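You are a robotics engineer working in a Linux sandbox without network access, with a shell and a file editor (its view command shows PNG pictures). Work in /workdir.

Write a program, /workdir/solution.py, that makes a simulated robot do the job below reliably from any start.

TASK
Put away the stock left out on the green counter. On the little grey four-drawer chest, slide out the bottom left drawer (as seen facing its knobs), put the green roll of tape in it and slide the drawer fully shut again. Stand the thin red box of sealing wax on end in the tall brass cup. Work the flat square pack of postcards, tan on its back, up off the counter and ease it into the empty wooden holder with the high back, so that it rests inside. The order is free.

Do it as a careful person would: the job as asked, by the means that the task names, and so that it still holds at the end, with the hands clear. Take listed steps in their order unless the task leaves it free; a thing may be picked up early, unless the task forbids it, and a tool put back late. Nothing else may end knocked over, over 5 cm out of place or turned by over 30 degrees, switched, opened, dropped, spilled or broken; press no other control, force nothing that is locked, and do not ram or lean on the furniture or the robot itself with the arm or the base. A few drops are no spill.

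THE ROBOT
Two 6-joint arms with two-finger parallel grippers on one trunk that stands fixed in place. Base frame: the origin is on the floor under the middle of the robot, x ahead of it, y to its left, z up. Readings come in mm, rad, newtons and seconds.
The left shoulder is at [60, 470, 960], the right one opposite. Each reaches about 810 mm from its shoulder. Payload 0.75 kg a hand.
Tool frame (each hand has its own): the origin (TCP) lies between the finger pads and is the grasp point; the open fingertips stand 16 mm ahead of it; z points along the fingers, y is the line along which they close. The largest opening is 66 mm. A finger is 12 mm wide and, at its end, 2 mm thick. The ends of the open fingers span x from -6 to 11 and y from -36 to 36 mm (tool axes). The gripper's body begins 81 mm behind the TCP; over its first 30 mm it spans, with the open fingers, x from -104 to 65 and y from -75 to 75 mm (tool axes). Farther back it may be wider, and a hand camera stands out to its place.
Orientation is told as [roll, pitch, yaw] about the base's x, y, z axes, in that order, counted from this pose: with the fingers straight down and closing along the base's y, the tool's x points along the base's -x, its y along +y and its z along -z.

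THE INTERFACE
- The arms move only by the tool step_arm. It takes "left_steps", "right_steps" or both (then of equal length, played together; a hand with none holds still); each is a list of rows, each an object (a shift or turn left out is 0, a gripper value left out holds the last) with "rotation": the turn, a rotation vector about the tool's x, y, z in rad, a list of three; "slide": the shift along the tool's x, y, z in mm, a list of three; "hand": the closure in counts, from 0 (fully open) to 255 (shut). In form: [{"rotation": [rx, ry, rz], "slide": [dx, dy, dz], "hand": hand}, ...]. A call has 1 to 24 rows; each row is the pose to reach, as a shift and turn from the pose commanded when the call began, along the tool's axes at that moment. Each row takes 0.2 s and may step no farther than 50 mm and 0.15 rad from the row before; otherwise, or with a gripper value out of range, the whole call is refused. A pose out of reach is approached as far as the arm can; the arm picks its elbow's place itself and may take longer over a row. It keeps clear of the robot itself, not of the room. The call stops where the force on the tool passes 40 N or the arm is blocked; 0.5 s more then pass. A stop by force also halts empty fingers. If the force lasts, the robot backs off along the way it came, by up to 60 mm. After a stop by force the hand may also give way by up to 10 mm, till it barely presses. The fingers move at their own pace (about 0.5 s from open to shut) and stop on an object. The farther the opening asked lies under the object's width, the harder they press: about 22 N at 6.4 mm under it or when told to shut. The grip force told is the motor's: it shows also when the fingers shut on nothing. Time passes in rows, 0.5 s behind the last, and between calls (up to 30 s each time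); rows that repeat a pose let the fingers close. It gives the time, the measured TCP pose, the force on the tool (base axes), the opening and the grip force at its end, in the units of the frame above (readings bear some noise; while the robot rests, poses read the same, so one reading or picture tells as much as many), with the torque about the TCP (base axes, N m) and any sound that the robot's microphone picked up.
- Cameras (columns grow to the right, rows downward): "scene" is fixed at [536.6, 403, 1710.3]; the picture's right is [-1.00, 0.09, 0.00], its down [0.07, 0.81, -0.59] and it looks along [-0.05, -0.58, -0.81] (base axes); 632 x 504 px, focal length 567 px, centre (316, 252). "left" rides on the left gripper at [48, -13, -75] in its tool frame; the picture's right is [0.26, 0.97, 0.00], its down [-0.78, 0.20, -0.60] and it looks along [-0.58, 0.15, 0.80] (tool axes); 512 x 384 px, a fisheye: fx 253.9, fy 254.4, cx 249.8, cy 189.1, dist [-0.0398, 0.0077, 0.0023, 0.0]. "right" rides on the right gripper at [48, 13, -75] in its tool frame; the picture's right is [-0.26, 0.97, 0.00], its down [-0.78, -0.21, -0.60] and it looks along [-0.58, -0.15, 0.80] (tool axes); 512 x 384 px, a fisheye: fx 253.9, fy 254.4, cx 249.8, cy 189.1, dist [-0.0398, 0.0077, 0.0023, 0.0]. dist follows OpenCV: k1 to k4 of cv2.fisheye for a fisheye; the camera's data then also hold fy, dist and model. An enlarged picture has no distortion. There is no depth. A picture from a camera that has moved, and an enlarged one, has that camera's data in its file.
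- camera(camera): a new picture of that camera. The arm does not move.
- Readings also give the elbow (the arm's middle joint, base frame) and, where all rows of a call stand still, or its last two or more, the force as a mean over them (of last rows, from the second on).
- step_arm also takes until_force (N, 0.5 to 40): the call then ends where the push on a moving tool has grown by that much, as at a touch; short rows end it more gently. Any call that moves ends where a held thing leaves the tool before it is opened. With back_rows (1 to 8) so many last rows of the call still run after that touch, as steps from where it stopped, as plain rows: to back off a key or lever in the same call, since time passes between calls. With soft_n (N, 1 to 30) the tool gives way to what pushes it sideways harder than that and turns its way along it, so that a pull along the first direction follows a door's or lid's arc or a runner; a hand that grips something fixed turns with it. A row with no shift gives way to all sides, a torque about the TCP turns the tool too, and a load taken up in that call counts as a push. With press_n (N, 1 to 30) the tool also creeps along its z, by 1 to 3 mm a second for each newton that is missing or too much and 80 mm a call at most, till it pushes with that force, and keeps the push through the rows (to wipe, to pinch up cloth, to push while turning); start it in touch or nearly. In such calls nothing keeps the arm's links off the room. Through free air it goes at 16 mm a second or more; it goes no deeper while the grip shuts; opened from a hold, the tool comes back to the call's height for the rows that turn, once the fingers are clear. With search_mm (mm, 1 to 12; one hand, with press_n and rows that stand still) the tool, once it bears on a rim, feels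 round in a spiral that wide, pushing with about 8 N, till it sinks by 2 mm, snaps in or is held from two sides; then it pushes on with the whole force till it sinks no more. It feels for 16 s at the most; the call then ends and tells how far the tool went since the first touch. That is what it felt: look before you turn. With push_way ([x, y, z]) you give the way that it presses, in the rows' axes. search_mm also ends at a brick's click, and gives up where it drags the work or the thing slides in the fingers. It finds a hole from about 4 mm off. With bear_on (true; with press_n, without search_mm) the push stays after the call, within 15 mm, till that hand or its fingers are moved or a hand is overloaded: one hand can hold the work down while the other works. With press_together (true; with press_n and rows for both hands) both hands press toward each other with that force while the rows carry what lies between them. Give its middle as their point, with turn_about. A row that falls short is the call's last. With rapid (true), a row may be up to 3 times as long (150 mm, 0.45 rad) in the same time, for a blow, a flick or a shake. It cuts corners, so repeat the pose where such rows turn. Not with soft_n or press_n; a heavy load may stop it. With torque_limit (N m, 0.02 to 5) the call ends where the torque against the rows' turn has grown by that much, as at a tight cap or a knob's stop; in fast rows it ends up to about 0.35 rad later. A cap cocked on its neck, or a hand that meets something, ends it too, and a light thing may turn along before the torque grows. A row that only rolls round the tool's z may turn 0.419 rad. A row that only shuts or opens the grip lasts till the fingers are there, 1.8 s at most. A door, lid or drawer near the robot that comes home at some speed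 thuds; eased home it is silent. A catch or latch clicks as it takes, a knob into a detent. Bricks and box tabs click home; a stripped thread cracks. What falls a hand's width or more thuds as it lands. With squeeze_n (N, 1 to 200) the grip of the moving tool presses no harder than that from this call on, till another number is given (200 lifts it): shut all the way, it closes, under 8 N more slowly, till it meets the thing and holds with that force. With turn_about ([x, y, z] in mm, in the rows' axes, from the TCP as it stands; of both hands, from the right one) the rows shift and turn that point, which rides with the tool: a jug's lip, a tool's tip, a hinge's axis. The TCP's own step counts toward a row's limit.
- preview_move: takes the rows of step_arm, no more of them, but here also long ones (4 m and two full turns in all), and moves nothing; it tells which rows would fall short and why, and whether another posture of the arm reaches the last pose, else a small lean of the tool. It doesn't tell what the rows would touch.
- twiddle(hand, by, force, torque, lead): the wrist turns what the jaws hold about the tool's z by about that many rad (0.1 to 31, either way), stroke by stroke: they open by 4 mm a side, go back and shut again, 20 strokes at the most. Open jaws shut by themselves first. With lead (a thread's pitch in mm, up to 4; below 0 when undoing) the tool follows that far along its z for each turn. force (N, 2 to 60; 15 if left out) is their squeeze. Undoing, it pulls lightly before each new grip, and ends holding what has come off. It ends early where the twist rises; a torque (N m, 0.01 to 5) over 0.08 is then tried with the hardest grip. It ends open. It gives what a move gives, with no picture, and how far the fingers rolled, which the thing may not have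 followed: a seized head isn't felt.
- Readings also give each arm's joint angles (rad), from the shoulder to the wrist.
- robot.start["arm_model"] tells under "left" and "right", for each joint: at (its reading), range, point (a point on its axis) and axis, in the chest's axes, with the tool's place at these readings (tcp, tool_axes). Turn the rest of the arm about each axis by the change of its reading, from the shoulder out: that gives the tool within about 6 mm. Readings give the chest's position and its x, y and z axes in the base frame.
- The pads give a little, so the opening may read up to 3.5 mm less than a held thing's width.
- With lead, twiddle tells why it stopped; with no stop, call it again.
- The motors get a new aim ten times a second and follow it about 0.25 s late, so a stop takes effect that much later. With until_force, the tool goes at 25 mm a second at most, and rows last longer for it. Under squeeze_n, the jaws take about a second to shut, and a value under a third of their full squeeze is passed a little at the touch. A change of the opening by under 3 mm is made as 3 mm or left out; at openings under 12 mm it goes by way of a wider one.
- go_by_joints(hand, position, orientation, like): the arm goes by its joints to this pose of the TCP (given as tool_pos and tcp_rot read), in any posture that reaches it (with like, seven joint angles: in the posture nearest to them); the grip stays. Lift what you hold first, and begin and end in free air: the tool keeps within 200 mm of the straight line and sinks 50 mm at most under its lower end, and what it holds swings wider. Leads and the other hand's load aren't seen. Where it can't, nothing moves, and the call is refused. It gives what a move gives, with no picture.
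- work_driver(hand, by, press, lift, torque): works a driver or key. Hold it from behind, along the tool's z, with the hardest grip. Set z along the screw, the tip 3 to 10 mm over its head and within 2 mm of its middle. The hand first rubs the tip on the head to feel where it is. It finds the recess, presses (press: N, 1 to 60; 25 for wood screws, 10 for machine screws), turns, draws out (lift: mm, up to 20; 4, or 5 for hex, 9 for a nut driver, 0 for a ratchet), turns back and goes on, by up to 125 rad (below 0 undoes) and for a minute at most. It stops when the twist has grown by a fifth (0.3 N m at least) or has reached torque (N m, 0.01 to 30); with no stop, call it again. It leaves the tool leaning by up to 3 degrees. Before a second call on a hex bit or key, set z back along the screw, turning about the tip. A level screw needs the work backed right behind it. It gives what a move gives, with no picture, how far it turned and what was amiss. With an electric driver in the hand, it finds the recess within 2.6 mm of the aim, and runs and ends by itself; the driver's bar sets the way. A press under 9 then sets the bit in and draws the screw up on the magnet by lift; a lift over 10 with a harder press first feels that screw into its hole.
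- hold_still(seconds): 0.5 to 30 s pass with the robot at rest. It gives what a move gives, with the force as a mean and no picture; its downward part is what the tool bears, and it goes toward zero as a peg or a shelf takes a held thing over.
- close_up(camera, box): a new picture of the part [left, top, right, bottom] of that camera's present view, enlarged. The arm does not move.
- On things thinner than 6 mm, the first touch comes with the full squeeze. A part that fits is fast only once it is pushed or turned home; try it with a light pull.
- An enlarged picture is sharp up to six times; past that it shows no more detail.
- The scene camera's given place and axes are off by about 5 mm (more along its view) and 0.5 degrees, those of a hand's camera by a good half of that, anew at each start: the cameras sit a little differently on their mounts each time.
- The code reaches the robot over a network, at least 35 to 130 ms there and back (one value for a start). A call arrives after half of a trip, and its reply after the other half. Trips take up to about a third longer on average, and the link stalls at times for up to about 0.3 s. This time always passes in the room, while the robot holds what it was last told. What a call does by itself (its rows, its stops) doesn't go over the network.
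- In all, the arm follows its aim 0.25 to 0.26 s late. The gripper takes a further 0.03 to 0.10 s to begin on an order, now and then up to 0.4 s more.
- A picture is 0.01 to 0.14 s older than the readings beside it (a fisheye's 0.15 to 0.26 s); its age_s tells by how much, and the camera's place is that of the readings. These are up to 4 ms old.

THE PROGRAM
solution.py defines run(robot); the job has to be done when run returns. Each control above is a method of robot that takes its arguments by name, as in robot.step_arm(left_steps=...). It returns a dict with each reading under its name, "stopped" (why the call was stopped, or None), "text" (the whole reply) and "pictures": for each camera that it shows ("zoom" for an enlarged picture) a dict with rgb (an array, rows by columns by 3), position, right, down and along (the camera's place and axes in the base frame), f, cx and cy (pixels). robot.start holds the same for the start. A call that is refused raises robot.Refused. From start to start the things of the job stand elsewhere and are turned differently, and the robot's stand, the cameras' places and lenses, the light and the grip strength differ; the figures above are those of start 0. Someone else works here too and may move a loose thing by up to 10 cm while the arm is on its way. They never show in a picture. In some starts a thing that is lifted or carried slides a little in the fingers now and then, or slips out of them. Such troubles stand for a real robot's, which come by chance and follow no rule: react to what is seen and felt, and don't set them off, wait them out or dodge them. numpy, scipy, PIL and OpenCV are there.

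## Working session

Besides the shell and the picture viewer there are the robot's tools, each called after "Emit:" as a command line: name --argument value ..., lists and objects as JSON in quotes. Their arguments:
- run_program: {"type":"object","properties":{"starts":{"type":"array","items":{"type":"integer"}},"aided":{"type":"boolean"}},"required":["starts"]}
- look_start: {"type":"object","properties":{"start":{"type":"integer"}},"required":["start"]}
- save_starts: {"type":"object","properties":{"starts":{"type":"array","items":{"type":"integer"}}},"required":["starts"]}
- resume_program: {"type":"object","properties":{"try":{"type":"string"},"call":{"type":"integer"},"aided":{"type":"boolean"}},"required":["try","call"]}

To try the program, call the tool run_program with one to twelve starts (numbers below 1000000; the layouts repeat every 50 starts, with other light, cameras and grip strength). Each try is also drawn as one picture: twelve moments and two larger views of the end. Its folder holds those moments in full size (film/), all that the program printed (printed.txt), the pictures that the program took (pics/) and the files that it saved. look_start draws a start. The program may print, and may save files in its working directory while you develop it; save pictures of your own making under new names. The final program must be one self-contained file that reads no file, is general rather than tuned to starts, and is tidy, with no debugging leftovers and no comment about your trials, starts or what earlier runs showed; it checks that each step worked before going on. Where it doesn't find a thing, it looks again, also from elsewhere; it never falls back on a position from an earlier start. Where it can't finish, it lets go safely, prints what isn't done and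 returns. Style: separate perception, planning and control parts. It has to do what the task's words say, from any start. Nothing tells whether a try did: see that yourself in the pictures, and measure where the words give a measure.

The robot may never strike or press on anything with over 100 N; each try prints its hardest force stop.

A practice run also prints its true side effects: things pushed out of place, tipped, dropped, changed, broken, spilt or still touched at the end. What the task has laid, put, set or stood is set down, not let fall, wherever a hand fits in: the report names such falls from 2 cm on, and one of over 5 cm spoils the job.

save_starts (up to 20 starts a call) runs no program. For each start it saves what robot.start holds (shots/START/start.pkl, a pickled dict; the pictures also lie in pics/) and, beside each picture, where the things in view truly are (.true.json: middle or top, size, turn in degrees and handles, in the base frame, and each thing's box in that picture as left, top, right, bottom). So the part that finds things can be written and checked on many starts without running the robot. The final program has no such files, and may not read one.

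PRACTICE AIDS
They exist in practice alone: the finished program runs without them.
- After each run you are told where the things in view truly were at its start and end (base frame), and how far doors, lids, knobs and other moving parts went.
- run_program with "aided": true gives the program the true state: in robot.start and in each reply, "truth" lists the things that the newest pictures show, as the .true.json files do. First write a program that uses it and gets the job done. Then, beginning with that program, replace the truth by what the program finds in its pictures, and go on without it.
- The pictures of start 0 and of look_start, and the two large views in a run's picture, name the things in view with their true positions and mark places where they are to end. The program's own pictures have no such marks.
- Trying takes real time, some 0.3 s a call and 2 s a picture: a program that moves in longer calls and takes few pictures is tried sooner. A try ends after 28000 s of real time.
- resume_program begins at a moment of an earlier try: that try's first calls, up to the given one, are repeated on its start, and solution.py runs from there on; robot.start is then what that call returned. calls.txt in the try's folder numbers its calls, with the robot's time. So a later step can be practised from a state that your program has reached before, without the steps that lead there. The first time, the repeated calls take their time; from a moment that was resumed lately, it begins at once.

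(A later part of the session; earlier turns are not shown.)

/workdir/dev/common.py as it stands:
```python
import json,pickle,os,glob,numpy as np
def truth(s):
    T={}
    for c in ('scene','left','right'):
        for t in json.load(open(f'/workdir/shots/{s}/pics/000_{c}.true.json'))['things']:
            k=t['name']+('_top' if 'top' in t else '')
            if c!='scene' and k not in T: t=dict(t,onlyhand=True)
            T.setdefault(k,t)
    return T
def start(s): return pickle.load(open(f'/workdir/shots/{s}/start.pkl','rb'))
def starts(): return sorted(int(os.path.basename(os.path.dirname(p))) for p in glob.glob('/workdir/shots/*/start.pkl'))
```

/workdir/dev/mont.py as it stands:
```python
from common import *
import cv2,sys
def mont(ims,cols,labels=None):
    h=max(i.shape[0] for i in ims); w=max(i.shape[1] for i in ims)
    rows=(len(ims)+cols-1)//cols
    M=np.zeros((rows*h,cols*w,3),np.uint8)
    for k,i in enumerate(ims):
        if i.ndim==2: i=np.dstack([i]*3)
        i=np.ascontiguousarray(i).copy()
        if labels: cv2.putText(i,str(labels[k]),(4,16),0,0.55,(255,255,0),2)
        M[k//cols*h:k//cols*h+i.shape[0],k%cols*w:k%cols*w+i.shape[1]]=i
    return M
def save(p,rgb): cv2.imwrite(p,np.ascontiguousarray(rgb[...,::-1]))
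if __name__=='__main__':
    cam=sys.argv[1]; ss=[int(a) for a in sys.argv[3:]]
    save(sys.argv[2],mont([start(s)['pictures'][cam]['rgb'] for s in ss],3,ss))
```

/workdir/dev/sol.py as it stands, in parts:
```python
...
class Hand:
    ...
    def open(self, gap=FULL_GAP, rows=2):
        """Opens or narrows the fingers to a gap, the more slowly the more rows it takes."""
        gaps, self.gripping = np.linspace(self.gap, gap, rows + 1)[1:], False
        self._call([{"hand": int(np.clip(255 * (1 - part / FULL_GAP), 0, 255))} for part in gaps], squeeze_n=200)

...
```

View /tmp/a.png

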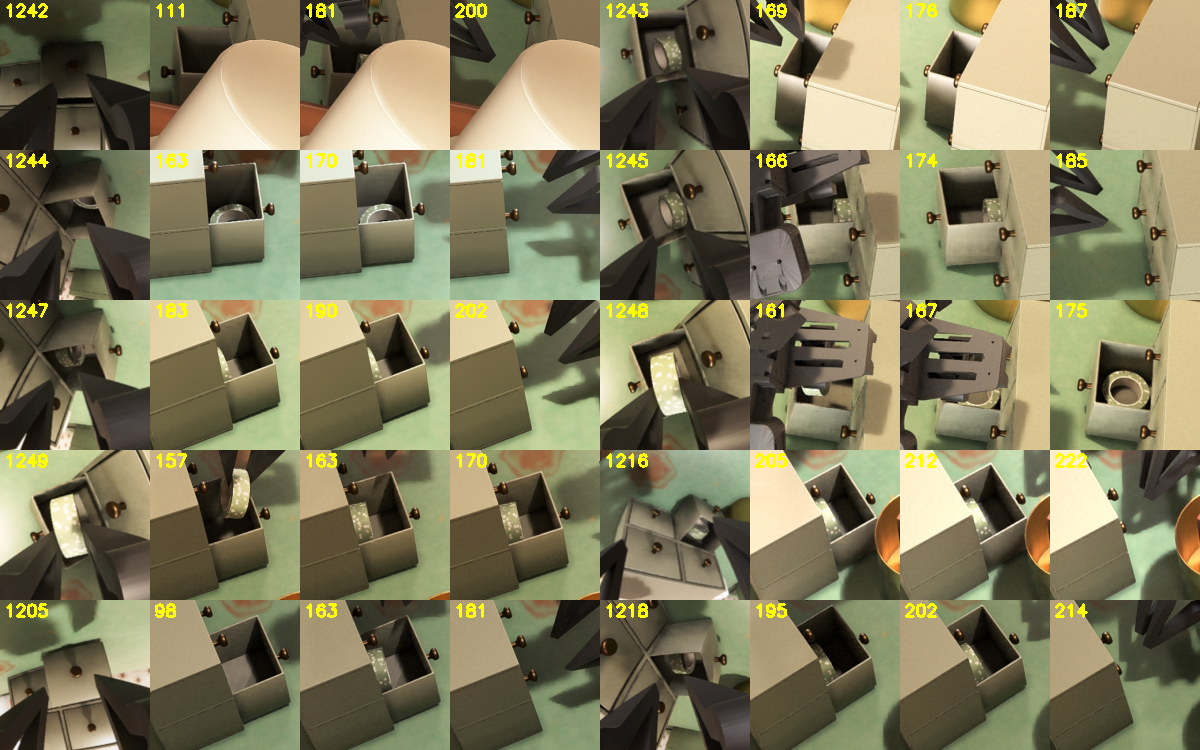

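```bash
cd /workdir/dev; r=/workdir/runs/036_start1242; ls $r $r/pics | grep -v json | tr '\n' ' '; echo; cat $r/printed.txt | tail -40; sed -n '160,205p' $r/calls.txt | cut -c1-100
cat > /tmp/t1242.py <<'E'
import sys,glob,cv2,numpy as np
sys.path.insert(0,'/workdir/dev')
from mont import mont,save
from PIL import Image
r='/workdir/runs/036_start1242'
fs=[f for f in sorted(glob.glob(r+'/pics/*.png')) if int(f.split('/')[-1].split('_')[0])>=165]
ims=[cv2.resize(np.array(Image.open(f).convert('RGB')),(400,300),interpolation=cv2.INTER_AREA) for f in fs][:16]
save('/tmp/b.png',mont(ims,4,[f.split('/')[-1][:-4] for f in fs][:16]))
print(len(fs))
E
./py /tmp/t1242.py
```

```text
/workdir/runs/036_start1242: calls.txt film film.png pics printed.txt solution.py  /workdir/runs/036_start1242/pics: 000_left.png 000_right.png 000_scene.png 011_scene.png 012_left.png 013_right.png 014_scene.png 015_zoom.png 016_left.png 017_right.png 018_scene.png 019_zoom.png 020_left.png 021_right.png 025_left.png 026_zoom.png 029_left.png 031_left.png 036_left.png 037_zoom.png 041_left.png 042_zoom.png 045_left.png 046_zoom.png 050_left.png 051_zoom.png 055_left.png 056_zoom.png 060_left.png 061_zoom.png 066_left.png 067_zoom.png 072_scene.png 073_zoom.png 074_left.png 075_right.png 076_scene.png 077_zoom.png 078_left.png 079_right.png 082_right.png 083_zoom.png 091_right.png 092_zoom.png 094_right.png 099_right.png 110_right.png 111_zoom.png 117_left.png 118_zoom.png 120_left.png 125_left.png 129_left.png 130_zoom.png 133_left.png 134_zoom.png 140_right.png 141_zoom.png 143_right.png 146_right.png 155_right.png 156_zoom.png 161_right.png 162_zoom.png 165_right.png 166_zoom.png 171_right.png 172_zoom.png 174_right.png 175_zoom.png 180_right.png 181_zoom.png 187_right.png 188_zoom.png 190_right.png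 193_right.png 199_right.png 200_zoom.png 205_scene.png 206_zoom.png 207_left.png 208_right.png 209_scene.png 210_zoom.png 211_left.png 212_right.png 214_right.png 215_zoom.png 223_right.png 224_zoom.png 230_scene.png 231_zoom.png 232_left.png 233_right.png 234_scene.png 235_zoom.png 236_left.png 237_right.png 239_right.png 240_zoom.png 246_right.png 248_right.png 256_scene.png 257_zoom.png 258_left.png 259_right.png 264_right.png 265_zoom.png 268_right.png 270_right.png 276_right.png 277_zoom.png 282_right.png 283_zoom.png 285_right.png 286_zoom.png 291_right.png 292_zoom.png 297_right.png 298_zoom.png 
Setback: the pack has moved.
160 320.6 s close_up
161 323.7 s step_arm
162 323.8 s camera
163 326.1 s step_arm
164 327.7 s step_arm
165 327.7 s camera
166 329.2 s step_arm
167 334.4 s step_arm
168 335.4 s step_arm
169 337.8 s step_arm
170 337.8 s camera
171 337.9 s close_up
172 344.7 s step_arm
173 345.6 s step_arm
174 346.8 s step_arm
175 346.9 s camera
176 346.9 s close_up
177 347.0 s camera
178 347.1 s camera
179 353.7 s camera
180 353.8 s close_up
181 353.9 s camera
182 353.9 s camera
183 360.4 s step_arm
184 360.5 s camera
185 360.5 s close_up
186 366.9 s step_arm
187 367.9 s step_arm
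188 374.5 s step_arm
189 380.2 s step_arm
190 385.6 s step_arm
191 386.8 s step_arm
192 386.8 s camera
193 386.9 s close_up
194 392.3 s step_arm
195 397.7 s step_arm
196 402.9 s step_arm
197 404.1 s step_arm
198 404.1 s camera
199 404.2 s close_up
200 404.3 s camera
201 404.3 s camera
202 410.9 s camera
203 411.0 s close_up
204 411.1 s camera
205 411.2 s camera
56
```

View /tmp/b.png

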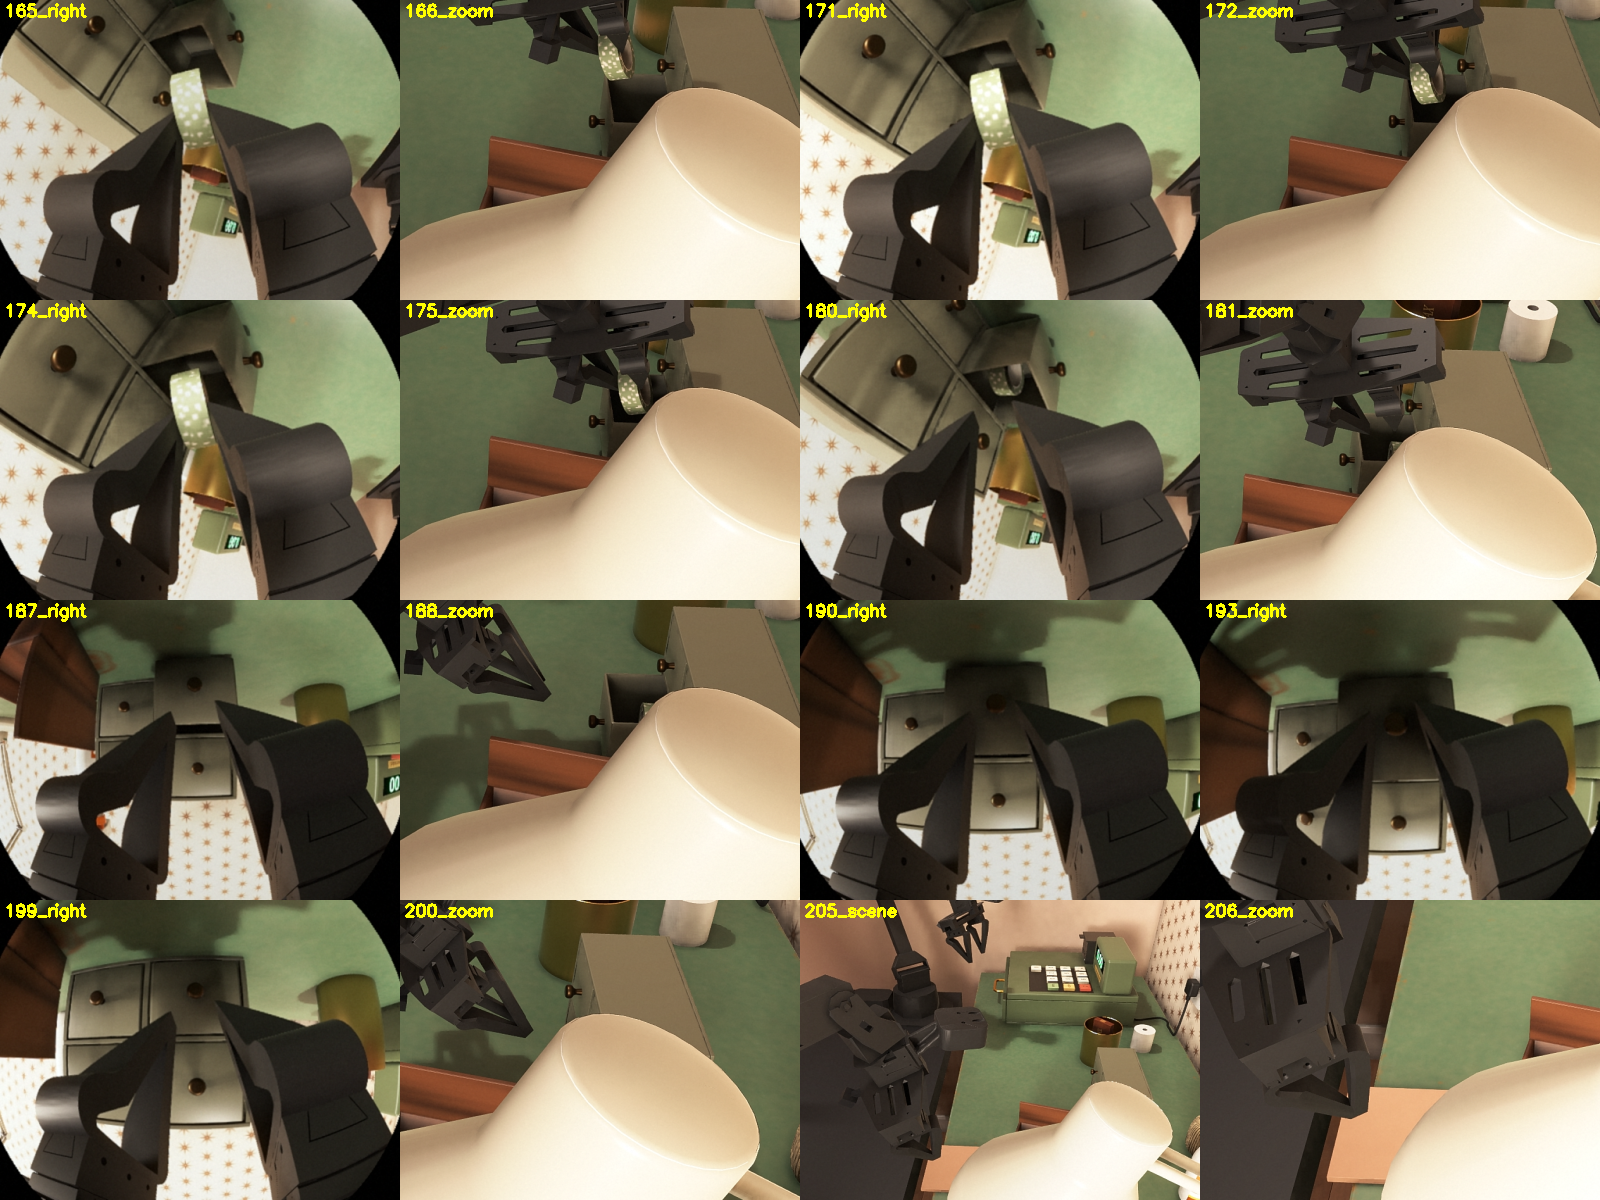

